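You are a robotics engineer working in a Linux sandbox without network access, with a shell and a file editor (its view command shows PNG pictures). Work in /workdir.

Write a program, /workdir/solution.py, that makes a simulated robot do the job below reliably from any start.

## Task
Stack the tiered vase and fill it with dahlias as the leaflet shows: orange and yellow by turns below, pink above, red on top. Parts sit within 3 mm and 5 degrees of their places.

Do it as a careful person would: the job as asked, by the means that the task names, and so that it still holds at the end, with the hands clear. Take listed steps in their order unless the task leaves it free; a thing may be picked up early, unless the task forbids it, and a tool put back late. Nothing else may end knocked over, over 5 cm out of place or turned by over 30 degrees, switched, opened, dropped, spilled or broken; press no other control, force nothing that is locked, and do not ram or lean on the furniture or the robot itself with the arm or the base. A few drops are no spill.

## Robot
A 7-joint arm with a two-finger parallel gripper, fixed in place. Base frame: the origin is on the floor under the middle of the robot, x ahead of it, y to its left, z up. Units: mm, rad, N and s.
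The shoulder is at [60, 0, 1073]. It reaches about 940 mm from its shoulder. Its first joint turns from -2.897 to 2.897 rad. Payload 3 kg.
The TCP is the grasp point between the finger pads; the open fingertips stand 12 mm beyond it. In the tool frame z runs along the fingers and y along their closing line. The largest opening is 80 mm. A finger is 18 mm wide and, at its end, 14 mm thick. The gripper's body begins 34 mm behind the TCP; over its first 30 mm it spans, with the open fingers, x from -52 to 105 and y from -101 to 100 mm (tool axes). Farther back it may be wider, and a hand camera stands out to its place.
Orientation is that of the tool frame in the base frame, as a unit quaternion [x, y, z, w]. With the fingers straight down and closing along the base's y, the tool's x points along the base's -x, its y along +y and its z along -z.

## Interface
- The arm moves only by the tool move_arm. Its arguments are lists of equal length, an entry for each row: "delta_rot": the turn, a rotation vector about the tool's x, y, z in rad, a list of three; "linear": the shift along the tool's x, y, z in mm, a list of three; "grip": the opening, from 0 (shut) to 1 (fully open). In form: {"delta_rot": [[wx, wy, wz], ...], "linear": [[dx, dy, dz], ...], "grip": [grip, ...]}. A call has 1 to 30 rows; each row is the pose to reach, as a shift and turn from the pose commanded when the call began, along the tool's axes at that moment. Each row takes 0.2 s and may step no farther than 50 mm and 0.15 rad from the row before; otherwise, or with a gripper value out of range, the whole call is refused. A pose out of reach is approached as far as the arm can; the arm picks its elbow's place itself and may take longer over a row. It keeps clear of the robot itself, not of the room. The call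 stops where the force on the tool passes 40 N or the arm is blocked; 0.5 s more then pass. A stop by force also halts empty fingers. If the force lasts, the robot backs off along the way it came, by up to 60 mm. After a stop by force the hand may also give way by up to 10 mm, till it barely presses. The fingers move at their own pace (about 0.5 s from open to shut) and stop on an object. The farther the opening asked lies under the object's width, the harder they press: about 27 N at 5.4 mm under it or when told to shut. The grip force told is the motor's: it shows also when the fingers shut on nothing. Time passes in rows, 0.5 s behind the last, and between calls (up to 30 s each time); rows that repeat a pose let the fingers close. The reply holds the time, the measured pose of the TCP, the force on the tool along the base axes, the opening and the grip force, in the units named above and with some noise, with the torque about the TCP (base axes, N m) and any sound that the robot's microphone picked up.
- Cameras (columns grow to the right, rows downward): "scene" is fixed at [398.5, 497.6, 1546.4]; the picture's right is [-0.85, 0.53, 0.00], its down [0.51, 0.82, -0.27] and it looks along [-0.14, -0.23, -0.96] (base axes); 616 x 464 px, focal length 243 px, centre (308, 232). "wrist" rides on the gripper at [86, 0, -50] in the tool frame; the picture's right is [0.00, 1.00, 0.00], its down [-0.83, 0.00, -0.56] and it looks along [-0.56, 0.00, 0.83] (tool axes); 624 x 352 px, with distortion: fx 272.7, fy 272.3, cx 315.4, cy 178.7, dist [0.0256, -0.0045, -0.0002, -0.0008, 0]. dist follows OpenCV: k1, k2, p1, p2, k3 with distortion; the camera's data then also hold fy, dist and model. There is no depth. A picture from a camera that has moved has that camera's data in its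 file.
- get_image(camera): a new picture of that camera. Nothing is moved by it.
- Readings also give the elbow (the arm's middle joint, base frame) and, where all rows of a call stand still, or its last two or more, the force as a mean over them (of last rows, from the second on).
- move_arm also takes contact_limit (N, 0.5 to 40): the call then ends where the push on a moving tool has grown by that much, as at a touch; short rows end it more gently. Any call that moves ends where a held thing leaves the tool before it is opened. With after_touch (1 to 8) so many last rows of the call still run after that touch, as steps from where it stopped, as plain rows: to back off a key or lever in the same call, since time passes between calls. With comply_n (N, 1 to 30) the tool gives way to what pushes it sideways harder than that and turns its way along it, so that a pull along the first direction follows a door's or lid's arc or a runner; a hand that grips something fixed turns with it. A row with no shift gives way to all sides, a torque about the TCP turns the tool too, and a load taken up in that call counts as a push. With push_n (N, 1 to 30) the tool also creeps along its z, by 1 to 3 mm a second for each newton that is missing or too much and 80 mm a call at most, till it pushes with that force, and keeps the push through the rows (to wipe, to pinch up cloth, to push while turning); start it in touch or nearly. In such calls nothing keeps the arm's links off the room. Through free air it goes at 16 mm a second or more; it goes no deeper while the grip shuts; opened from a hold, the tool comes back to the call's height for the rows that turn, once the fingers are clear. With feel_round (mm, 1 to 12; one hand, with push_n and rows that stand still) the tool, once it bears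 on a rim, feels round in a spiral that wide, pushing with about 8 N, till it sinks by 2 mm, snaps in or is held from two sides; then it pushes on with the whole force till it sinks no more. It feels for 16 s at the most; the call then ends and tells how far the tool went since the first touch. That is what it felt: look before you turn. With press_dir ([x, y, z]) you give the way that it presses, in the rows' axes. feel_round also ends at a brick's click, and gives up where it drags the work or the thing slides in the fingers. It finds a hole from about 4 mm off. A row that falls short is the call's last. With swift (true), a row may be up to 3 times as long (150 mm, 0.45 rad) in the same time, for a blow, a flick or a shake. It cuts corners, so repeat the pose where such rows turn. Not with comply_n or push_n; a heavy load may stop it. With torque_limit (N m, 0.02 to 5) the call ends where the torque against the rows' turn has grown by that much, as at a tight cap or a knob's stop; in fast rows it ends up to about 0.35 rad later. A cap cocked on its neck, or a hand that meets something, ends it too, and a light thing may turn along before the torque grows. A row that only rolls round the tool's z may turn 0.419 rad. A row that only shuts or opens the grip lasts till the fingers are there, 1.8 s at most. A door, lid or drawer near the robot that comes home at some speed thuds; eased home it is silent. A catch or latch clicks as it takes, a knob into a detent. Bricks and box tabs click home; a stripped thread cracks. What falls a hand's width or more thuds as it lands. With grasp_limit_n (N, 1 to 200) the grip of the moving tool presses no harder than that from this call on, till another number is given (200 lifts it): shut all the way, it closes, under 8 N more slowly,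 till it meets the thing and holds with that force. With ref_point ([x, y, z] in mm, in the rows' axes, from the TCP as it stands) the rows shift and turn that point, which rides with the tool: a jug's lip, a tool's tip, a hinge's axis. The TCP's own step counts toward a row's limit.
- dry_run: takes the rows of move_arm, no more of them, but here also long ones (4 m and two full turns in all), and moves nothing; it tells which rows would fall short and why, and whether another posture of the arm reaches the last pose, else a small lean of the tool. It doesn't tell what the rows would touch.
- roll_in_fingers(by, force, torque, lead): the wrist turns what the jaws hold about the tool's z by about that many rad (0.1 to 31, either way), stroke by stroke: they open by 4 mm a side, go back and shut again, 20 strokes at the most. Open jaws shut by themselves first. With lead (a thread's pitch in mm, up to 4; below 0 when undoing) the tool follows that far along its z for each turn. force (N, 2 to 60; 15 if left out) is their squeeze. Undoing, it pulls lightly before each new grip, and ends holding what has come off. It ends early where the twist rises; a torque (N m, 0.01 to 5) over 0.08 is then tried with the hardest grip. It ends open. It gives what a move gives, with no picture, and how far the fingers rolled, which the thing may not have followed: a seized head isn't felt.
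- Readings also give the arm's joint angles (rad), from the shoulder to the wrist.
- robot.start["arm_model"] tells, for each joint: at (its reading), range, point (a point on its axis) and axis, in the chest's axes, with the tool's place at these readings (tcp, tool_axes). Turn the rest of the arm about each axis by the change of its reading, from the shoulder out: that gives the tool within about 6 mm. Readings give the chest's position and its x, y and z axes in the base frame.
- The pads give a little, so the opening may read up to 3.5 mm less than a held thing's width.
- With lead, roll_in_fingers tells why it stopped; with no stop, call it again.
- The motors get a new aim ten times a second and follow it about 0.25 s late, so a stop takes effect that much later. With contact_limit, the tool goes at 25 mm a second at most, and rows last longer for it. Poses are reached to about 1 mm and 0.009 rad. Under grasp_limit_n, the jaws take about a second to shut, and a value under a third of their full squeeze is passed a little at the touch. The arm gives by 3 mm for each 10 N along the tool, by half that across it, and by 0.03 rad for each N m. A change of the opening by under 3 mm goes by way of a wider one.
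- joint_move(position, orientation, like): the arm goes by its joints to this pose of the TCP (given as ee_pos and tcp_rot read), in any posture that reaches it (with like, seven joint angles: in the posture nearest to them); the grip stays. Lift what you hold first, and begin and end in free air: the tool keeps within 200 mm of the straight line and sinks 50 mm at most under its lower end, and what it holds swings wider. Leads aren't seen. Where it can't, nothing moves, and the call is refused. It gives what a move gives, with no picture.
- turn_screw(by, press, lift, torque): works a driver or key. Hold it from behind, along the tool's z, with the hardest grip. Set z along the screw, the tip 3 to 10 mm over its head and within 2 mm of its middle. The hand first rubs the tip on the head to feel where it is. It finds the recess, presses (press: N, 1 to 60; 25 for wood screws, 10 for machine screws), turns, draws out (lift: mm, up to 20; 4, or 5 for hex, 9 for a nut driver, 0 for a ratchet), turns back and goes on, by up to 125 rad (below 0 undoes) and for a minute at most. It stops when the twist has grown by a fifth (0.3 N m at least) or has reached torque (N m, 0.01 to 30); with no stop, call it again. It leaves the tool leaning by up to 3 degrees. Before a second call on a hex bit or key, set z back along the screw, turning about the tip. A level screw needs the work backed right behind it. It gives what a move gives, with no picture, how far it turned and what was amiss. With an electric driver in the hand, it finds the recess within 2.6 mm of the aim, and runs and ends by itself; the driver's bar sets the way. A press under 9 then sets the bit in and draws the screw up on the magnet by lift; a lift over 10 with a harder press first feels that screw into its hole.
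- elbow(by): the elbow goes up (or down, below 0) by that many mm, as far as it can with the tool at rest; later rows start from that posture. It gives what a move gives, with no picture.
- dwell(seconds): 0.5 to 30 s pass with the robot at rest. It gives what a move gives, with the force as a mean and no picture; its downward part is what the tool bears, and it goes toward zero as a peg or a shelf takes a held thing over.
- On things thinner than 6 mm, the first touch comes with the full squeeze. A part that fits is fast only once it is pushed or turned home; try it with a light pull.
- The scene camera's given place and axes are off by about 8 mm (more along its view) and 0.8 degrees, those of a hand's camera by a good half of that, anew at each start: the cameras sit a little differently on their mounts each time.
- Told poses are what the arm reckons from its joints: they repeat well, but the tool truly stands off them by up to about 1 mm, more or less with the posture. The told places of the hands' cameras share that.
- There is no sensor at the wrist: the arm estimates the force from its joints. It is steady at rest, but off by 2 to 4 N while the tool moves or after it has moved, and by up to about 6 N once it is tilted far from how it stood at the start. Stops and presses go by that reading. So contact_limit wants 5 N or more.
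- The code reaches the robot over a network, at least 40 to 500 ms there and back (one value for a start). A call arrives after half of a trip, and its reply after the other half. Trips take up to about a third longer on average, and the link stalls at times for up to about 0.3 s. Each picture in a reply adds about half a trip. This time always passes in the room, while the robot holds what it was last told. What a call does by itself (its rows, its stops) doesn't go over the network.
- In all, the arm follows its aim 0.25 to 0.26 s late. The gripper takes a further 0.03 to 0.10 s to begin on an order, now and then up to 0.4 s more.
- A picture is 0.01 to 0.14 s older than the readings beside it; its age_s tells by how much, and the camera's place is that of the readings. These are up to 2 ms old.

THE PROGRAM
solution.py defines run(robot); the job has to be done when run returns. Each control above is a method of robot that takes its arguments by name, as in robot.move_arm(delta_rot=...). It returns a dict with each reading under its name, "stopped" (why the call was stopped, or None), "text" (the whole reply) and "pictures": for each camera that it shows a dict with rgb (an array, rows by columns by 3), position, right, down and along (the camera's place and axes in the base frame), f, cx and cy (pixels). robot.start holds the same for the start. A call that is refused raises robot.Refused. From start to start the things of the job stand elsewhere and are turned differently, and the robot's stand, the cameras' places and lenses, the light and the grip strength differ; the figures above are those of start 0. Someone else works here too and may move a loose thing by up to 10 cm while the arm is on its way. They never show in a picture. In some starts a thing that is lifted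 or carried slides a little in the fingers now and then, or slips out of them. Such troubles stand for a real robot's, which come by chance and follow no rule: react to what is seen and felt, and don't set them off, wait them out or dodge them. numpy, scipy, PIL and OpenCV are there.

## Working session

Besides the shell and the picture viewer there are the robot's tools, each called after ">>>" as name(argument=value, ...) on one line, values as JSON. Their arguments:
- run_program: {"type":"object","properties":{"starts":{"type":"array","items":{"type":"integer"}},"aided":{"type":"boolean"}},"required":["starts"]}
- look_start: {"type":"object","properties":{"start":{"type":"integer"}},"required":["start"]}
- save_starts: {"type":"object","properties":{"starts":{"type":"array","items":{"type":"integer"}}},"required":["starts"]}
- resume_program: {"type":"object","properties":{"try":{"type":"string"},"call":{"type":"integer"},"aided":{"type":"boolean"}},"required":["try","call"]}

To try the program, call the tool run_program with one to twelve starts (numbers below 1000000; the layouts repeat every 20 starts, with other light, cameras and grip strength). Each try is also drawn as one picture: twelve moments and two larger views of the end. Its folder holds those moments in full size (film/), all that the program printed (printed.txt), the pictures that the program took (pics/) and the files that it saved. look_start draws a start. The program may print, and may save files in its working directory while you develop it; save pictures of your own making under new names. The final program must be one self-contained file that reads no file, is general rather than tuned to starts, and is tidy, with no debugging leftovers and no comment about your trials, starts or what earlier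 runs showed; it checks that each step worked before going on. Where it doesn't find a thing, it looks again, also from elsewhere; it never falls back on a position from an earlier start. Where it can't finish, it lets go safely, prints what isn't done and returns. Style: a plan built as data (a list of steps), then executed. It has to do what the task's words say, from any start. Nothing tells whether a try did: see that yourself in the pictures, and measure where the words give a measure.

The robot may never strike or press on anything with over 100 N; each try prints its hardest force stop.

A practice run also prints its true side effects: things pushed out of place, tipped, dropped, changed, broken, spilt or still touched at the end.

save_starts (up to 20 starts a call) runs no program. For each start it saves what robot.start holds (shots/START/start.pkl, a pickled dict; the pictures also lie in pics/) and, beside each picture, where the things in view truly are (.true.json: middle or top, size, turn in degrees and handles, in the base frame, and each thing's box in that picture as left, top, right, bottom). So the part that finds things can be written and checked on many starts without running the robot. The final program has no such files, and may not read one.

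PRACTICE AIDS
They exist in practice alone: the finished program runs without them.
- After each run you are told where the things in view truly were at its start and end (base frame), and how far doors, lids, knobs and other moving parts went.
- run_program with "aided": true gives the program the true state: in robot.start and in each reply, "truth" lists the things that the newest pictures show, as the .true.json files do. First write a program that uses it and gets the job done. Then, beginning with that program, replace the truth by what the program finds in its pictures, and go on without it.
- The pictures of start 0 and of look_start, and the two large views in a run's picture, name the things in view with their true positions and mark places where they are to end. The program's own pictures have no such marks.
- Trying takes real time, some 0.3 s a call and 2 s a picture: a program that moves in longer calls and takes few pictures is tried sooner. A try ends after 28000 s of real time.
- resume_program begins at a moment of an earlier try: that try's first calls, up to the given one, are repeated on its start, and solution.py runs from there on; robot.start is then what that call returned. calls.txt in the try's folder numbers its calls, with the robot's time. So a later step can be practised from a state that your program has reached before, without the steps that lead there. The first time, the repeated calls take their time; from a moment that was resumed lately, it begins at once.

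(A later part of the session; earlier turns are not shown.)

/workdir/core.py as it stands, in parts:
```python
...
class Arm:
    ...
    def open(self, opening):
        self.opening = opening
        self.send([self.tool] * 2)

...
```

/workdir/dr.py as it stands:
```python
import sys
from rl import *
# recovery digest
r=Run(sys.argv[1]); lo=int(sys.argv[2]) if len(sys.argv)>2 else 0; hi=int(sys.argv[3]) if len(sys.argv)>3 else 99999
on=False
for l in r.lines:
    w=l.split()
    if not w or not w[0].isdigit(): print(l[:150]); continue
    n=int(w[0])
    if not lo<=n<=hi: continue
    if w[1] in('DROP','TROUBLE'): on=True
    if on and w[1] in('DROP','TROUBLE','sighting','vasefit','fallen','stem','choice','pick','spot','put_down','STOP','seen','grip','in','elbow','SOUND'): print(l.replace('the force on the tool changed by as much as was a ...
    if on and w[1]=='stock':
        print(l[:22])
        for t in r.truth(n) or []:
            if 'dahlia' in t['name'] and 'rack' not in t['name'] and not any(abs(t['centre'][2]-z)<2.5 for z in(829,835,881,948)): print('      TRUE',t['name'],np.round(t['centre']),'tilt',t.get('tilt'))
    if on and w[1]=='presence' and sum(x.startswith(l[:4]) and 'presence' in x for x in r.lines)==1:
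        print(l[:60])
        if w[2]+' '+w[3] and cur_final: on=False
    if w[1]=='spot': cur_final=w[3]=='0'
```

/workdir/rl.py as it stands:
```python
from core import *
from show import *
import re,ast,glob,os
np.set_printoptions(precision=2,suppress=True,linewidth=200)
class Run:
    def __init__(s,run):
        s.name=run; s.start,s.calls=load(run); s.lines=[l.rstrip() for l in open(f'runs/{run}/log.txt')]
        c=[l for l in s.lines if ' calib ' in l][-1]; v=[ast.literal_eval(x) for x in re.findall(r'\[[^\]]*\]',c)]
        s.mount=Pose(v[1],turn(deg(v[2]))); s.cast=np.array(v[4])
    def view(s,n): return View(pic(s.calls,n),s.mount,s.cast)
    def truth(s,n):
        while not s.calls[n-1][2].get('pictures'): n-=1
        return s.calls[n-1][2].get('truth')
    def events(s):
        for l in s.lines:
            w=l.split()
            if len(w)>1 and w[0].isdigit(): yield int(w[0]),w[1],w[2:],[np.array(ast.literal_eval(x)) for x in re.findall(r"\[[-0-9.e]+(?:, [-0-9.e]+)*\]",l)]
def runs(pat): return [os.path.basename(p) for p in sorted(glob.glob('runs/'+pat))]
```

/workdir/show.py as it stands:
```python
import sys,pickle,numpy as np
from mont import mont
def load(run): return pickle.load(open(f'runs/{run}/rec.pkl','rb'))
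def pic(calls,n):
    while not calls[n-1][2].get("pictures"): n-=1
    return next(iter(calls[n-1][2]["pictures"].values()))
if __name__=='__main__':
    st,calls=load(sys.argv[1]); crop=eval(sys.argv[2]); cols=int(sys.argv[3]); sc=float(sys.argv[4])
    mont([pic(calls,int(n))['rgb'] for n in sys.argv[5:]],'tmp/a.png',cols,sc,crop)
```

```bash
cd /workdir && python dr.py 018_start11 | grep -v "    stem\|stock\|sighting\|vasefit" | cut -c1-175
```

```text
 80 DROP yellow dahlia into lower spout 2 [202.23, -111.45, 168.82]
 80 TROUBLE yellow dahlia into lower spout 2 let go for practice
      TRUE yellow dahlia [874. 176. 780.] tilt 90
122 choice yellow dahlia into lower spout 2 2.60 1
122 pick yellow dahlia [255.27, 489.1, 869.0] roll 6.76 stem [-0.0, -0.0, 1.0] at [0.0, 0.0, 0.0] axis [0.0, 0.0, -1.0] bend 0.57
124   seen [256.68, 488.49, 868.93] [1.41, -0.62, -0.07] 1.00
127   grip 40.10 [-0.17, -0.07, 0.37] [0.7, 0.4, 0.0]
129 spot 12.63 0
137   in [-0.38, -0.71, 0.02] [0.1, 0.0, 0.4] [0.48, 0.791, -0.176, 1.367, 0.15, 1.292, -2.801]
140     presence yellow dahlia 1.00 [-1.77, 0.22, -2.04]
187 DROP orange dahlia into lower spout 5 [391.78, -238.97, 160.97]
187 TROUBLE orange dahlia into lower spout 5 let go for practice
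235 fallen orange dahlia 0.89 [740.84, -47.46, 787.26] [0.65, 0.57, -0.5]
      TRUE yellow dahlia [874. 176. 780.] tilt 90
      TRUE orange dahlia [715. -70. 807.] tilt 118
235 choice orange dahlia into lower spout 5 -31.62 5
235 pick orange dahlia [740.84, -47.46, 787.26] roll -20.20 stem [0.26, -0.0, -0.97] at [-22.78, 0.0, 85.0] axis [0.46, 0.57, -0.68] bend 0.10
237   seen [741.23, -46.96, 787.26] [0.39, 0.5, 0.0] 0.52
237 TROUBLE orange dahlia into lower spout 5 the orange dahlia is no longer where it was
284 fallen orange dahlia 0.89 [740.83, -47.61, 786.35] [0.68, 0.57, -0.46]
      TRUE yellow dahlia [874. 176. 780.] tilt 90
      TRUE orange dahlia [715. -70. 807.] tilt 118
284 choice orange dahlia into lower spout 5 -31.63 5
284 pick orange dahlia [740.83, -47.61, 786.35] roll -30.70 stem [0.26, -0.0, -0.97] at [-22.78, 0.0, 85.0] axis [0.48, 0.62, -0.62] bend 0.07
286   seen [742.62, -45.97, 786.41] [1.79, 1.64, 0.06] 0.52
286 TROUBLE orange dahlia into lower spout 5 the orange dahlia is no longer where it was
333 fallen orange dahlia 0.91 [740.83, -47.53, 787.01] [0.65, 0.57, -0.5]
      TRUE yellow dahlia [874. 176. 780.] tilt 90
      TRUE orange dahlia [715. -70. 807.] tilt 118
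333 choice yellow dahlia into lower spout 6 -inf 1
333 TROUBLE yellow dahlia into lower spout 6 no yellow dahlia is to be seen where the hand can get at it
380 fallen orange dahlia 0.90 [740.7, -47.32, 786.95] [0.65, 0.57, -0.5]
      TRUE yellow dahlia [874. 176. 780.] tilt 90
      TRUE orange dahlia [715. -70. 807.] tilt 118
380 choice yellow dahlia into lower spout 6 -inf 1
380 TROUBLE yellow dahlia into lower spout 6 no yellow dahlia is to be seen where the hand can get at it
427 fallen orange dahlia 0.88 [740.71, -47.53, 787.06] [0.65, 0.57, -0.5]
      TRUE yellow dahlia [874. 176. 780.] tilt 90
      TRUE orange dahlia [715. -70. 807.] tilt 118
427 choice yellow dahlia into lower spout 6 -inf 1
427 TROUBLE yellow dahlia into lower spout 6 no yellow dahlia is to be seen where the hand can get at it
474 fallen orange dahlia 0.88 [740.93, -47.64, 787.39] [0.65, 0.57, -0.5]
      TRUE yellow dahlia [874. 176. 780.] tilt 90
      TRUE orange dahlia [715. -70. 807.] tilt 118
474 choice pink dahlia into upper spout 1 8.79 1
474 pick pink dahlia [699.41, -75.41, 869.0] roll 11.73 stem [-0.0, -0.0, 1.0] at [0.0, 0.0, 0.0] axis [0.0, 0.0, -1.0] bend 0.76
476   seen [698.62, -76.59, 868.94] [-0.79, -1.18, -0.06] 0.97
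479   grip 39.80 [0.14, -0.28, -0.24] [-0.1, -0.9, -0.2]
481 spot 14.55 0
489   in [-0.91, 0.17, 1.31] [1.0, 0.5, 3.0] [0.756, 0.621, -0.545, 1.63, 0.459, 1.288, 0.04]
492     presence pink dahlia 1.00 [0.84, 0.11, 0.29]
501 DROP pink dahlia into upper spout 2 [-42.39, -78.09, 217.65]
501 TROUBLE pink dahlia into upper spout 2 let go for practice
549 fallen orange dahlia 0.90 [741.1, -48.23, 786.74] [0.65, 0.6, -0.48]
555 fallen pink dahlia 0.82 [342.85, 619.56, 777.49] [0.87, 0.47, 0.15]
      TRUE yellow dahlia [874. 176. 780.] tilt 90
      TRUE orange dahlia [716. -71. 807.] tilt 118
      TRUE pink dahlia [310. 602. 773.] tilt 80
555 choice pink dahlia into upper spout 2 -6.69 17
555 pick pink dahlia [342.85, 619.56, 777.49] roll -81.84 stem [0.97, -0.0, 0.26] at [0.0, 0.0, 0.0] axis [-0.11, -0.03, -0.99] bend 0.81
557   seen [344.39, 620.41, 777.53] [1.54, 0.85, 0.04] 0.82
559 STOP stopped in row 7:  [346.5, 620.5, 821.5] [-3.06, 0.03, 43.92] [-0.01, -0.0, 0.0] [-0.7, 0.6, 1.0] 55.90 [1.634, 0.906, -0.648, 1.536, 0.7, 1.025, 0.239]
559   grip 55.90 [-3.06, 0.03, 43.92] [-0.7, 0.6, 1.0]
561 TROUBLE pink dahlia into upper spout 2 the fingers did not get round the pink dahlia
589 STOP None [659.6, 268.0, 1079.4] [-14.57, 30.28, -5.78] [-0.03, 0.03, 0.21] [-0.3, 0.8, 1.0] 80.10 [2.855, -1.124, -1.576, 1.19, -1.19, 2.03, -0.038]
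589 TROUBLE look the table over the arm stopped on its way: out of reach
615 STOP None [670.1, 262.8, 1079.5] [-44.18, 37.53, -13.72] [-0.05, 0.07, 0.35] [1.6, 0.3, 0.4] 80.10 [2.857, -1.107, -1.59, 1.22, -1.276, 2.018, -0.447]
615 TROUBLE look the table over the arm stopped on its way: out of reach
641 STOP None [661.7, 263.9, 1080.8] [-5.55, 20.16, -1.1] [-0.03, 0.02, 0.14] [1.4, 0.3, -0.6] 80.10 [2.855, -1.129, -1.593, 1.121, -1.084, 2.026, 0.243]
641 TROUBLE look the table over the arm stopped on its way: out of reach
667 STOP None [656.4, 271.1, 1080.9] [-13.55, 26.39, -3.86] [-0.03, 0.03, 0.18] [-0.4, 1.9, 0.1] 80.10 [2.859, -1.114, -1.583, 1.192, -1.173, 2.026, -0.002]
667 TROUBLE look the table over the arm stopped on its way: out of reach
693 STOP None [669.1, 264.3, 1078.4] [-42.35, 36.54, -14.39] [-0.05, 0.07, 0.35] [1.1, 0.2, 0.6] 80.10 [2.857, -1.121, -1.574, 1.223, -1.29, 2.026, -0.431]
693 TROUBLE look the table over the arm stopped on its way: out of reach
```

View /workdir/runs/018_start11/film.png

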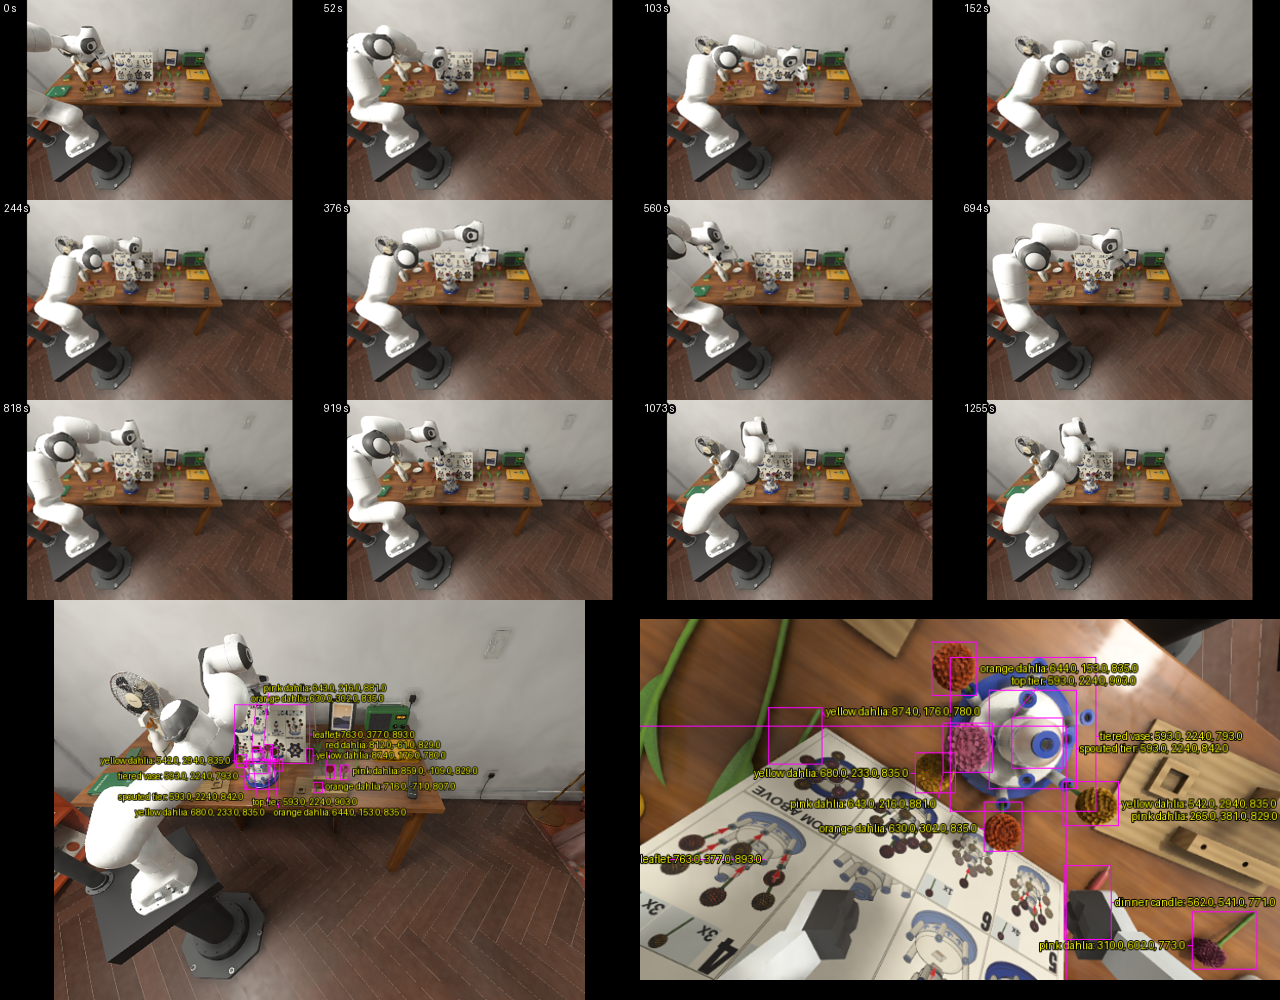

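```bash
cd /workdir && python dr.py 018_start13 | grep -v "    stem\|stock\|sighting\|vasefit" | cut -c1-150 | awk '!s[substr($0,5,40)]++' | head -70; python - <<'E'
from rl import *
r=Run('018_start11')
for i,(n,kw,rp) in enumerate(r.calls):
    if 'joint angles' in rp and i%22==0: print(i,np.round(rp['joint angles'],2),np.round(rp['elbow']))
print(r.calls[558][2]['text'][:900])
E
```

```text
135 DROP orange dahlia into lower spout 5 [366.26, -250.32, 171.64]
135 TROUBLE orange dahlia into lower spout 5 let go for practice
163 fallen orange dahlia 0.91 [619.04, 488.59, 786.84] [-0.09, -0.48, -0.87]
      TRUE orange dahlia [622. 507. 822.] tilt 150
163 choice orange dahlia into lower spout 5 -inf 2
190 fallen orange dahlia 0.91 [618.94, 488.58, 787.55] [-0.09, -0.48, -0.87]
217 fallen orange dahlia 0.92 [619.08, 488.71, 787.44] [-0.09, -0.48, -0.87]
217 choice yellow dahlia into lower spout 6 6.15 1
217 pick yellow dahlia [-109.58, 471.97, 869.0] roll -14.76 stem [-0.0, -0.0, 1.0] at [0.0, 0.0, 0.0] axis [0.0, 0.0, -1.0] bend 0.54
219   seen [-108.44, 471.5, 868.96] [1.14, -0.47, -0.04] 1.00
222   grip 39.30 [0.27, 0.69, 0.24] [1.7, 0.2, 2.4]
224 spot 17.16 0
225 SOUND heard: thud
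226 DROP yellow dahlia into lower spout 6 [-24.5, -230.51, 178.53]
226 TROUBLE yellow dahlia into lower spout 6 let go for practice
254 fallen orange dahlia 0.90 [618.96, 488.8, 787.33] [-0.09, -0.48, -0.87]
260 fallen yellow dahlia 0.88 [421.88, 383.44, 777.81] [-0.99, 0.03, 0.16]
      TRUE yellow dahlia [460. 382. 773.] tilt 80
291 fallen orange dahlia 0.90 [618.93, 488.61, 787.8] [-0.09, -0.48, -0.87]
297 fallen yellow dahlia 0.88 [421.94, 383.71, 777.25] [-0.99, 0.03, 0.15]
324 fallen orange dahlia 0.92 [619.05, 488.78, 786.94] [-0.09, -0.48, -0.87]
330 fallen yellow dahlia 0.86 [421.85, 383.58, 777.46] [-0.99, 0.03, 0.15]
330 choice pink dahlia into upper spout 1 9.38 1
330 pick pink dahlia [541.07, 438.43, 869.0] roll 2.66 stem [-0.0, -0.0, 1.0] at [0.0, 0.0, 0.0] axis [0.0, 0.0, -1.0] bend 0.77
332   seen [541.62, 437.31, 868.88] [0.55, -1.12, -0.12] 1.00
335   grip 40.00 [-0.91, 0.38, 0.12] [0.0, 0.7, 1.9]
337 spot 14.74 0
345   in [0.4, 0.49, 0.15] [0.3, 0.3, 0.4] [1.115, 0.613, -0.009, 1.536, 0.15, 1.258, 0.475]
348     presence pink dahlia 1.00 [0.32, 0.82, 0.92]
375 DROP pink dahlia into upper spout 3 [-301.36, -219.4, 164.88]
375 TROUBLE pink dahlia into upper spout 3 let go for practice
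423 fallen orange dahlia 0.91 [618.94, 488.72, 786.84] [-0.09, -0.48, -0.87]
429 fallen yellow dahlia 0.86 [422.05, 383.45, 777.76] [-0.99, 0.03, 0.15]
      TRUE pink dahlia [283. 104.  13.] tilt 80
429 choice pink dahlia into upper spout 3 -5.27 1
429 pick pink dahlia [681.7, 537.05, 869.0] roll -35.82 stem [0.28, -0.0, 0.96] at [0.0, 0.0, 0.0] axis [0.18, 0.21, -0.96] bend 0.75
431   seen [679.93, 534.8, 868.84] [-1.77, -2.25, -0.16] 0.97
434   grip 39.80 [-0.86, 0.27, -0.52] [1.1, -0.6, 2.9]
436 spot 13.23 0
444 STOP stopped in row 6:  [234.1, 530.2, 921.1] [0.66, 0.83, 1.34] [0.0, 0.0, -0.0] [0.2, -1.1, 1.0] 39.30 [0.89, 0.215, 0.333, 2.272, 0.302, 0.56, 
444   in [0.27, -0.53, 1.01] [0.2, -1.1, 1.0] [0.89, 0.215, 0.333, 2.272, 0.302, 0.56, -2.077]
447     presence pink dahlia 0.97 [1.71, -0.72, 0.1]
447 TROUBLE pink dahlia into upper spout 4 no pink dahlia is to be seen where the hand can get at it
494 fallen orange dahlia 0.91 [619.09, 488.54, 787.31] [-0.09, -0.48, -0.87]
500 fallen yellow dahlia 0.90 [422.04, 383.55, 778.12] [-0.99, 0.03, 0.16]
500 choice pink dahlia into upper spout 4 -inf 1
547 fallen orange dahlia 0.92 [619.25, 488.58, 787.23] [-0.09, -0.48, -0.87]
553 fallen yellow dahlia 0.86 [422.04, 383.61, 777.35] [-0.99, 0.03, 0.15]
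600 fallen orange dahlia 0.91 [619.08, 488.59, 786.92] [-0.09, -0.48, -0.87]
606 fallen yellow dahlia 0.91 [422.11, 383.7, 777.26] [-0.99, 0.03, 0.15]
606 choice red dahlia on top 6.87 1
606 pick red dahlia [601.91, 530.44, 869.0] roll 80.61 stem [-0.0, -0.0, 1.0] at [0.0, 0.0, 0.0] axis [0.0, 0.0, -1.0] bend 1.03
608   seen [602.56, 529.09, 868.83] [0.65, -1.35, -0.17] 0.97
611   grip 39.60 [0.75, -0.12, -0.13] [1.4, -0.7, 2.7]
613 spot 17.93 0
614 SOUND heard: thud, thud
615 DROP red dahlia on top [222.77, -148.86, 201.62]
615 TROUBLE red dahlia on top let go for practice
663 fallen orange dahlia 0.90 [619.08, 488.49, 787.16] [-0.09, -0.48, -0.87]
669 fallen yellow dahlia 0.89 [421.92, 383.68, 777.52] [-0.99, 0.03, 0.15]
      TRUE red dahlia [599. 944. 773.] tilt 80
669 choice red dahlia on top -inf 1
669 TROUBLE red dahlia on top no red dahlia is to be seen where the hand can get at it
716 fallen orange dahlia 0.90 [619.22, 488.59, 787.15] [-0.09, -0.48, -0.87]
722 fallen yellow dahlia 0.87 [421.83, 383.52, 777.11] [-0.99, 0.03, 0.15]
769 fallen orange dahlia 0.92 [618.85, 488.55, 787.19] [-0.09, -0.48, -0.87]
775 fallen yellow dahlia 0.88 [422.06, 383.54, 777.11] [-0.99, 0.03, 0.15]
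775 pick orange dahlia [618.85, 488.55, 787.19] roll 116.78 stem [0.87, -0.0, -0.5] at [-76.21, 0.0, 44.0] axis [0.8, -0.13, -0.58] bend 0.13
777   seen [618.68, 488.04, 787.16] [-0.17, -0.5, -0.03] 0.93
780   grip 4.90 [-75.92, 0.29, 44.77] [0.7, 0.8, 3.2]
22 [ 0.8   0.2  -0.02  2.52  0.    0.42 -1.75] [ 160.  101. 1367.]
66 [ 0.13  0.48  0.06  1.92  0.3   0.85 -2.22] [ 275.   34. 1316.]
88 [ 0.65  0.5  -0.18  1.38 -0.13  1.64 -0.54] [ 246.  123. 1312.]
110 [ 0.58  0.63 -0.59  1.2   0.23  1.64 -0.48] [ 288.   94. 1287.]
154 [ 0.87  0.75 -0.44  1.52  0.18  1.2  -0.03] [ 260.  185. 1254.]
176 [ 1.01  0.27 -0.35  2.11 -0.28  0.87 -0.63] [ 168.  120. 1357.]
242 [ 0.49 -0.05  0.01  2.18  0.    1.01  0.87] [ 119.   33. 1393.]
264 [ 0.8   0.6  -0.42  1.21  0.06  1.66 -0.32] [ 251.  149. 1292.]
286 [-0.19  0.36 -0.19  2.07  1.32  0.96 -1.42] [ 241.  -51. 1340.]
352 [ 0.83 -0.52  0.33  2.65  0.08  0.85  0.58] [ -20.  -48. 1386.]
374 [ 0.32  0.56 -0.47  1.59  0.31  1.15  0.3 ] [ 290.   36. 1302.]
440 [ 0.35  0.6  -0.49  1.23  0.04  1.48 -1.1 ] [ 298.   47. 1292.]
462 [ 1.12  0.13 -0.38  1.86 -0.14  1.35 -0.76] [ 138.   90. 1377.]
572 [ 2.24 -0.42 -1.84  1.93 -0.45  1.13 -1.5 ] [ 215.  -67. 1353.]
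594 [ 2.8  -1.08 -1.62  1.34 -1.08  2.06 -0.02] [ 352.  -15. 1219.]
616 [ 2.28 -1.1  -1.3   1.83 -0.94  1.83  0.7 ] [ 298. -154. 1235.]
638 [ 2.4  -1.19 -1.42  1.51 -1.33  1.84 -0.92] [ 329. -134. 1201.]
660 [ 2.47 -0.99 -1.42  1.89 -0.8   1.52  1.53] [ 312.  -97. 1257.]
682 [ 2.69 -0.95 -1.34  1.97 -0.78  1.74  0.56] [ 317.  -35. 1272.]
clock: 1018.9
ee_pos: [346.5, 620.5, 821.5]
tcp_rot: [-0.248, 0.967, -0.004, -0.057]
wrist_force: [-0.7, 0.6, 1.0]
moment: [0.02, 0.02, -0.06]
finger_gap: 55.9
grasp_force: 0.1
joint angles: [1.634, 0.906, -0.648, 1.536, 0.7, 1.025, 0.239]
elbow: [91.0, 292.0, 1215.9]
joints allow a turn about the tool's z of: [1.92, -4.712]
chest position: [-0.1, 0.1, 1073.1]
chest axes: [[1.0, 0.0, 0.0], [0.0, 1.0, 0.0], [0.0, 0.0, 1.0]]
stopped in row 7: the force on the tool changed by as much as was asked; the commanded pose now lies on the row's line, as far along as the tool got
```

```bash
cd /workdir && python dr.py 018_start13 775 1100 | grep -v "    stem\|stock\|sighting\|vasefit\|TRUE" | cut -c1-170 | head -50;  grep -n "pick\|spot\|put_down\|TROUBLE\|choice\| in \|STOP" runs/018_start13/log.txt | awk -F: '{print $2}' | awk '$1>=775 && $1<1010' | cut -c1-170
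```

```text
827 TROUBLE orange dahlia into lower spout 5 no orange dahlia is to be seen where the hand can get at it
874 fallen orange dahlia 1.00 [282.55, 565.02, 987.39] [0.0, -0.0, 1.0]
880 fallen yellow dahlia 0.89 [421.85, 383.63, 777.35] [-0.99, 0.03, 0.15]
880 choice orange dahlia into lower spout 5 -inf 1
880 TROUBLE orange dahlia into lower spout 5 no orange dahlia is to be seen where the hand can get at it
927 fallen yellow dahlia 0.86 [422.14, 383.62, 777.22] [-0.99, 0.03, 0.15]
933 fallen orange dahlia 0.97 [282.25, 565.02, 986.44] [0.0, -0.0, 1.0]
933 choice yellow dahlia into lower spout 6 -1.62 17
933 pick yellow dahlia [422.14, 383.62, 777.22] roll -123.10 stem [-0.84, 0.48, 0.26] at [0.0, 0.0, 0.0] axis [0.11, -0.03, -0.99] bend 0.30
936   seen [423.22, 381.81, 777.33] [1.08, -1.8, 0.11] 0.93
939   grip 39.30 [0.39, -1.2, 2.51] [0.6, 1.2, 4.5]
940 spot 2.03 14.00
940 put_down [466.91, 468.35, 797.5] [0.84, -0.49, 0.22] axis [-0.03, 0.01, -1.0]
950 fallen yellow dahlia 0.91 [463.9, 466.26, 793.36] [0.75, -0.6, 0.27]
950 choice yellow dahlia into lower spout 6 0.42 11
950 pick yellow dahlia [463.9, 466.26, 793.36] roll -128.14 stem [0.71, -0.0, 0.71] at [0.0, 0.0, 0.0] axis [-0.32, 0.39, -0.87] bend 0.51
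953   seen [464.78, 465.5, 793.29] [0.88, -0.76, -0.07] 0.90
955 STOP stopped in row 15:  [465.3, 464.9, 796.0] [-0.63, -0.21, 2.74] [0.0, 0.0, 0.0] [4.0, -1.4, 3.0] 56.40 [0.436, 0.679, 0.351, 1.939, 0.546, 0.611, 0.845]
955   grip 56.40 [-0.63, -0.21, 2.74] [4.0, -1.4, 3.0]
957 TROUBLE yellow dahlia into lower spout 6 the fingers did not get round the yellow dahlia
1004 fallen yellow dahlia 0.97 [463.97, 466.23, 793.33] [0.75, -0.6, 0.27]
1010 fallen orange dahlia 0.97 [281.84, 565.01, 988.19] [0.02, -0.02, 1.0]
1010 choice yellow dahlia into lower spout 6 -2.16 11
1010 pick yellow dahlia [463.97, 466.23, 793.33] roll -103.17 stem [0.75, 0.43, 0.5] at [0.0, 0.0, 0.0] axis [-0.21, 0.13, -0.97] bend 0.64
1012   seen [465.21, 465.63, 793.29] [1.23, -0.59, -0.04] 0.82
1015   grip 39.20 [-0.4, -0.3, 0.61] [0.4, 0.1, 1.7]
1016 spot 1.56 14.00
1016 put_down [91.8, 500.98, 797.5] [-0.84, 0.49, 0.22] axis [0.33, -0.02, -0.94]
1027 fallen yellow dahlia 0.91 [90.26, 495.54, 790.0] [-0.7, 0.71, 0.1]
1027 choice yellow dahlia into lower spout 6 -0.99 8
1027 pick yellow dahlia [90.26, 495.54, 790.0] roll 1.09 stem [0.71, -0.0, 0.71] at [0.0, 0.0, 0.0] axis [0.49, -0.41, -0.77] bend 1.07
1029   seen [89.78, 496.12, 789.98] [-0.48, 0.57, -0.03] 0.88
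1031 STOP stopped in row 14:  [87.5, 497.4, 796.7] [-2.28, -0.21, 6.84] [0.0, 0.01, 0.01] [-0.1, -0.6, 3.1] 56.10 [0.97, 0.773, 0.756, 1.953, -0.939, 1.407, -0.037]
1031   grip 56.10 [-2.28, -0.21, 6.84] [-0.1, -0.6, 3.1]
1033 TROUBLE yellow dahlia into lower spout 6 the fingers did not get round the yellow dahlia
1080 fallen yellow dahlia 0.93 [90.37, 495.66, 790.3] [-0.7, 0.71, 0.1]
1086 fallen orange dahlia 1.00 [282.65, 564.94, 987.21] [0.0, -0.0, 1.0]
1086 choice pink dahlia into upper spout 4 -inf 1
1086 TROUBLE pink dahlia into upper spout 4 no pink dahlia is to be seen where the hand can get at it
775 choice orange dahlia into lower spout 5 -27.03 17
775 pick orange dahlia [618.85, 488.55, 787.19] roll 116.78 stem [0.87, -0.0, -0.5] at [-76.21, 0.0, 44.0] axis [0.8, -0.13, -0.58] bend 0.13
781 spot -13.93 24.00
781 put_down [91.8, 500.98, 797.5] [-0.5, 0.86, -0.12] axis [-0.58, 0.13, -0.8]
791 choice orange dahlia into lower spout 5 -2.83 11
791 pick orange dahlia [91.56, 499.14, 791.51] roll 16.82 stem [0.84, 0.48, 0.26] at [0.0, 0.0, 0.0] axis [0.29, -0.21, -0.93] bend 0.69
797 spot 0.14 14.00
797 put_down [466.91, 468.35, 797.5] [0.84, -0.49, 0.22] axis [-0.03, 0.01, -1.0]
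807 choice orange dahlia into lower spout 5 -1.43 11
807 pick orange dahlia [464.65, 469.47, 793.26] roll -123.77 stem [0.71, -0.0, 0.71] at [0.0, 0.0, 0.0] axis [-0.41, 0.22, -0.88] bend 0.82
815 spot 11.23 6
824   in [-0.1, 0.72, -0.7] [0.8, -0.8, 1.6] [0.442, 0.41, 0.632, 1.911, 0.569, 1.089, -2.026]
827 choice orange dahlia into lower spout 5 -inf 1
827 TROUBLE orange dahlia into lower spout 5 no orange dahlia is to be seen where the hand can get at it
880 choice orange dahlia into lower spout 5 -inf 1
880 TROUBLE orange dahlia into lower spout 5 no orange dahlia is to be seen where the hand can get at it
933 choice yellow dahlia into lower spout 6 -1.62 17
933 pick yellow dahlia [422.14, 383.62, 777.22] roll -123.10 stem [-0.84, 0.48, 0.26] at [0.0, 0.0, 0.0] axis [0.11, -0.03, -0.99] bend 0.30
940 spot 2.03 14.00
940 put_down [466.91, 468.35, 797.5] [0.84, -0.49, 0.22] axis [-0.03, 0.01, -1.0]
950 choice yellow dahlia into lower spout 6 0.42 11
950 pick yellow dahlia [463.9, 466.26, 793.36] roll -128.14 stem [0.71, -0.0, 0.71] at [0.0, 0.0, 0.0] axis [-0.32, 0.39, -0.87] bend 0.51
955 STOP stopped in row 15
957 TROUBLE yellow dahlia into lower spout 6 the fingers did not get round the yellow dahlia
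```

```bash
cd /workdir && python - <<'E'
from rl import *
r=Run('018_start11')
for i,(n,kw,rp) in enumerate(r.calls):
    if 'joint angles' in rp and 530<i<580: print(i,np.round(rp['joint angles'],2),np.round(rp['elbow']),np.round(rp['ee_pos']))
import pickle
for name in runs('012*')+runs('015*')+runs('016*')+runs('017*')+runs('018*'):
    s,c=pickle.load(open(f'runs/{name}/rec.pkl','rb'))
    J=np.array([rp['joint angles'] for n,kw,rp in c if 'joint angles' in rp])
    print(name,'j1',J[:,0].min().round(1),J[:,0].max().round(1),'j2',J[:,1].min().round(1),'j3',abs(J[:,2]).max().round(1),'j5',abs(J[:,4]).max().round(1),'j6',J[:,5].min().round(2),'j7',abs(J[:,6]).max().round(2),'elbows',sum(n=='elbow' for n,_,_ in c))
print([ (j['range'],j['at']) for j in s['arm_model']['joints']] if 'joints' in s['arm_model'] else s['arm_model'])
E
```

```text
531 [ 0.73  0.78 -0.97  1.15  0.6   1.76 -0.1 ] [ 295.  120. 1265.] [ 716.  110. 1081.]
533 [ 0.62  0.9  -0.95  1.02  0.7   1.46 -0.3 ] [ 325.  106. 1232.] [ 812.   88. 1067.]
535 [ 0.45  0.91 -1.01  1.05  0.82  1.49  0.16] [ 338.   58. 1234.] [ 812.  -51. 1069.]
537 [ 1.67  0.29 -1.05  1.8   0.15  1.44 -0.45] [ 118.  137. 1364.] [ 484.  355. 1080.]
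539 [ 1.54  0.6  -0.89  1.39  0.43  1.54 -0.2 ] [ 130.  220. 1304.] [ 464.  512. 1080.]
541 [ 1.99  0.1  -0.86  1.94 -0.    1.29 -0.42] [  83.  102. 1382.] [ 290.  488. 1078.]
543 [ 0.72  0.82 -1.06  1.55  0.75  1.31  0.07] [ 301.  116. 1260.] [729. -38. 973.]
545 [ 0.53  1.   -0.91  1.07  0.45  1.58 -0.7 ] [ 346.   93. 1199.] [764. -19. 969.]
547 [ 0.54  0.64 -0.76  1.62  0.39  1.05 -1.86] [ 292.   73. 1291.] [741. -64. 972.]
549 [ 1.87  0.74 -0.93  1.6   0.73  1.16  1.3 ] [  49.  257. 1275.] [328. 627. 964.]
551 [ 1.4   0.89 -0.63  1.12  0.68  1.6   0.26] [ 158.  274. 1221.] [382. 622. 958.]
553 [ 1.67  0.61 -0.66  1.61  0.36  1.14 -0.62] [  86.  239. 1294.] [342. 605. 962.]
555 [ 1.65  0.87 -0.67  1.56  0.7   1.03  0.23] [  88.  286. 1228.] [348. 620. 843.]
557 [ 1.65  0.88 -0.67  1.54  0.69  1.05  0.24] [  90.  287. 1225.] [348. 621. 843.]
558 [ 1.63  0.91 -0.65  1.54  0.7   1.02  0.24] [  91.  292. 1216.] [346. 620. 822.]
559 [ 1.63  0.91 -0.65  1.53  0.7   1.02  0.24] [  92.  292. 1216.] [347. 621. 822.]
560 [ 1.63  0.87 -0.66  1.53  0.68  1.05  0.25] [  93.  287. 1226.] [348. 622. 842.]
561 [ 1.65  0.79 -0.68  1.54  0.62  1.12  0.28] [  91.  273. 1250.] [348. 621. 892.]
562 [ 1.67  0.62 -0.78  1.37  0.5   1.42  0.37] [  94.  236. 1296.] [ 348.  621. 1060.]
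564 [ 1.52  0.06 -1.14  1.92  0.05  1.37 -0.04] [ 138.   48. 1387.] [ 548.  205. 1104.]
566 [ 1.58 -0.1  -1.06  2.18 -0.1   1.02  0.95] [ 132.    8. 1391.] [ 518.  251. 1051.]
568 [ 1.02  0.65 -0.79  1.32  0.24  1.73 -0.52] [ 234.  172. 1289.] [ 624.  256. 1057.]
570 [ 1.14 -0.47 -0.87  2.57 -0.39  0.72 -0.19] [  78. -113. 1379.] [ 494.  134. 1028.]
572 [ 2.24 -0.42 -1.84  1.93 -0.45  1.13 -1.5 ] [ 215.  -67. 1353.] [ 626.  157. 1050.]
574 [ 2.65 -0.78 -2.28  1.1  -0.68  1.72 -0.51] [ 319.  -67. 1261.] [ 749.  -28. 1080.]
576 [ 1.9  -0.54 -1.96  1.8  -0.42  1.03 -0.7 ] [ 194. -154. 1328.] [ 692. -123. 1052.]
578 [ 2.3  -0.16 -1.33  2.04 -0.09  1.4   0.26] [ 140.   31. 1388.] [ 349.  392. 1082.]
012_start100 j1 0.5 1.6 j2 -0.0 j3 0.7 j5 1.1 j6 0.3 j7 1.86 elbows 0
012_start1068 j1 0.3 1.5 j2 -0.2 j3 1.0 j5 0.9 j6 0.19 j7 2.02 elbows 0
012_start1189 j1 0.3 1.5 j2 -0.4 j3 0.9 j5 1.7 j6 0.06 j7 1.99 elbows 0
012_start1310 j1 0.0 2.4 j2 -1.5 j3 1.3 j5 0.7 j6 1.31 j7 0.69 elbows 0
012_start1431 j1 0.1 1.6 j2 -0.3 j3 0.8 j5 1.0 j6 0.05 j7 3.07 elbows 0
012_start221 j1 -0.5 0.7 j2 -0.3 j3 0.7 j5 0.7 j6 0.29 j7 3.04 elbows 0
012_start342 j1 0.1 1.5 j2 -0.0 j3 0.9 j5 0.5 j6 0.21 j7 2.72 elbows 0
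012_start463 j1 -0.2 1.1 j2 -0.1 j3 0.6 j5 0.7 j6 0.18 j7 2.77 elbows 0
012_start584 j1 0.7 2.0 j2 -0.2 j3 0.8 j5 1.2 j6 0.05 j7 2.07 elbows 0
012_start705 j1 -0.9 1.5 j2 -0.2 j3 1.9 j5 0.7 j6 0.14 j7 1.92 elbows 0
012_start826 j1 0.6 1.6 j2 -0.3 j3 0.7 j5 1.1 j6 0.19 j7 1.89 elbows 0
012_start947 j1 -0.2 1.4 j2 -0.0 j3 1.3 j5 1.0 j6 -0.15 j7 2.87 elbows 0
015_start0 j1 0.2 1.6 j2 -0.4 j3 0.9 j5 0.8 j6 0.15 j7 2.12 elbows 0
015_start1310 j1 0.3 1.7 j2 -0.5 j3 0.7 j5 0.6 j6 0.02 j7 2.36 elbows 0
016_start20001 j1 -0.8 0.5 j2 -0.9 j3 0.9 j5 1.1 j6 0.07 j7 2.28 elbows 0
016_start20002 j1 0.2 1.6 j2 -0.5 j3 0.8 j5 0.6 j6 0.2 j7 2.62 elbows 0
016_start20003 j1 -0.0 1.3 j2 -0.6 j3 0.7 j5 0.7 j6 0.06 j7 2.34 elbows 0
016_start20004 j1 0.1 1.9 j2 -0.5 j3 1.0 j5 0.5 j6 -0.0 j7 2.49 elbows 0
016_start20005 j1 0.5 1.7 j2 -0.6 j3 0.6 j5 0.8 j6 0.28 j7 2.42 elbows 0
016_start20006 j1 0.2 1.9 j2 -0.6 j3 0.8 j5 0.7 j6 0.16 j7 2.02 elbows 0
017_start7 j1 0.1 1.8 j2 -0.5 j3 0.9 j5 0.6 j6 0.14 j7 2.22 elbows 0
017_start8 j1 -0.4 2.9 j2 -1.5 j3 2.0 j5 2.8 j6 0.19 j7 3.6 elbows 3
018_start11 j1 -0.2 2.9 j2 -1.4 j3 2.3 j5 1.4 j6 0.42 j7 2.81 elbows 0
018_start13 j1 0.2 1.8 j2 -0.6 j3 1.2 j5 1.1 j6 0.31 j7 2.22 elbows 0
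018_start9 j1 -0.4 2.0 j2 -0.6 j3 1.4 j5 1.1 j6 0.24 j7 2.82 elbows 0
{'at': [0.55152, -0.35779, 0.0075, 2.48744, 0.00332, 1.01124, 0.55589], 'range': [[-2.86234, 2.86234], [-1.72788, 1.72788], [-2.86234, 2.86234], [0.10472, 3.03687], [-2.86234, 2.86234], [-0.57596, 3.12414], [-3.64774, 2.07694]], 'point': [[60.0, 0.0, 0.0], [60.0, 0.0, 0.0], [-34.3, -58.0, 296.0], [31.2, -17.0, 324.9], [344.6, 178.5, 191.2], [344.6, 178.5, 191.2], [419.4, 225.0, 84.3]], 'axis': [[0.0, 0.0, 1.0], [-0.5239, 0.8518, 0.0], [-0.2983, -0.1835, 0.9367], [-0.5299, 0.848, -0.0026], [0.7197, 0.4481, -0.5303], [-0.5284, 0.849, 0.0002], [0.0005, 0.0006, -1.0]], 'slides': [False, False, False, False, False, False, False], 'tcp': [419.4, 225.1, -15.7], 'tool_axes': [[-1.0, -0.0009, -0.0005], [-0.0009, 1.0, 0.0006], [0.0005, 0.0006, -1.0]]}
```

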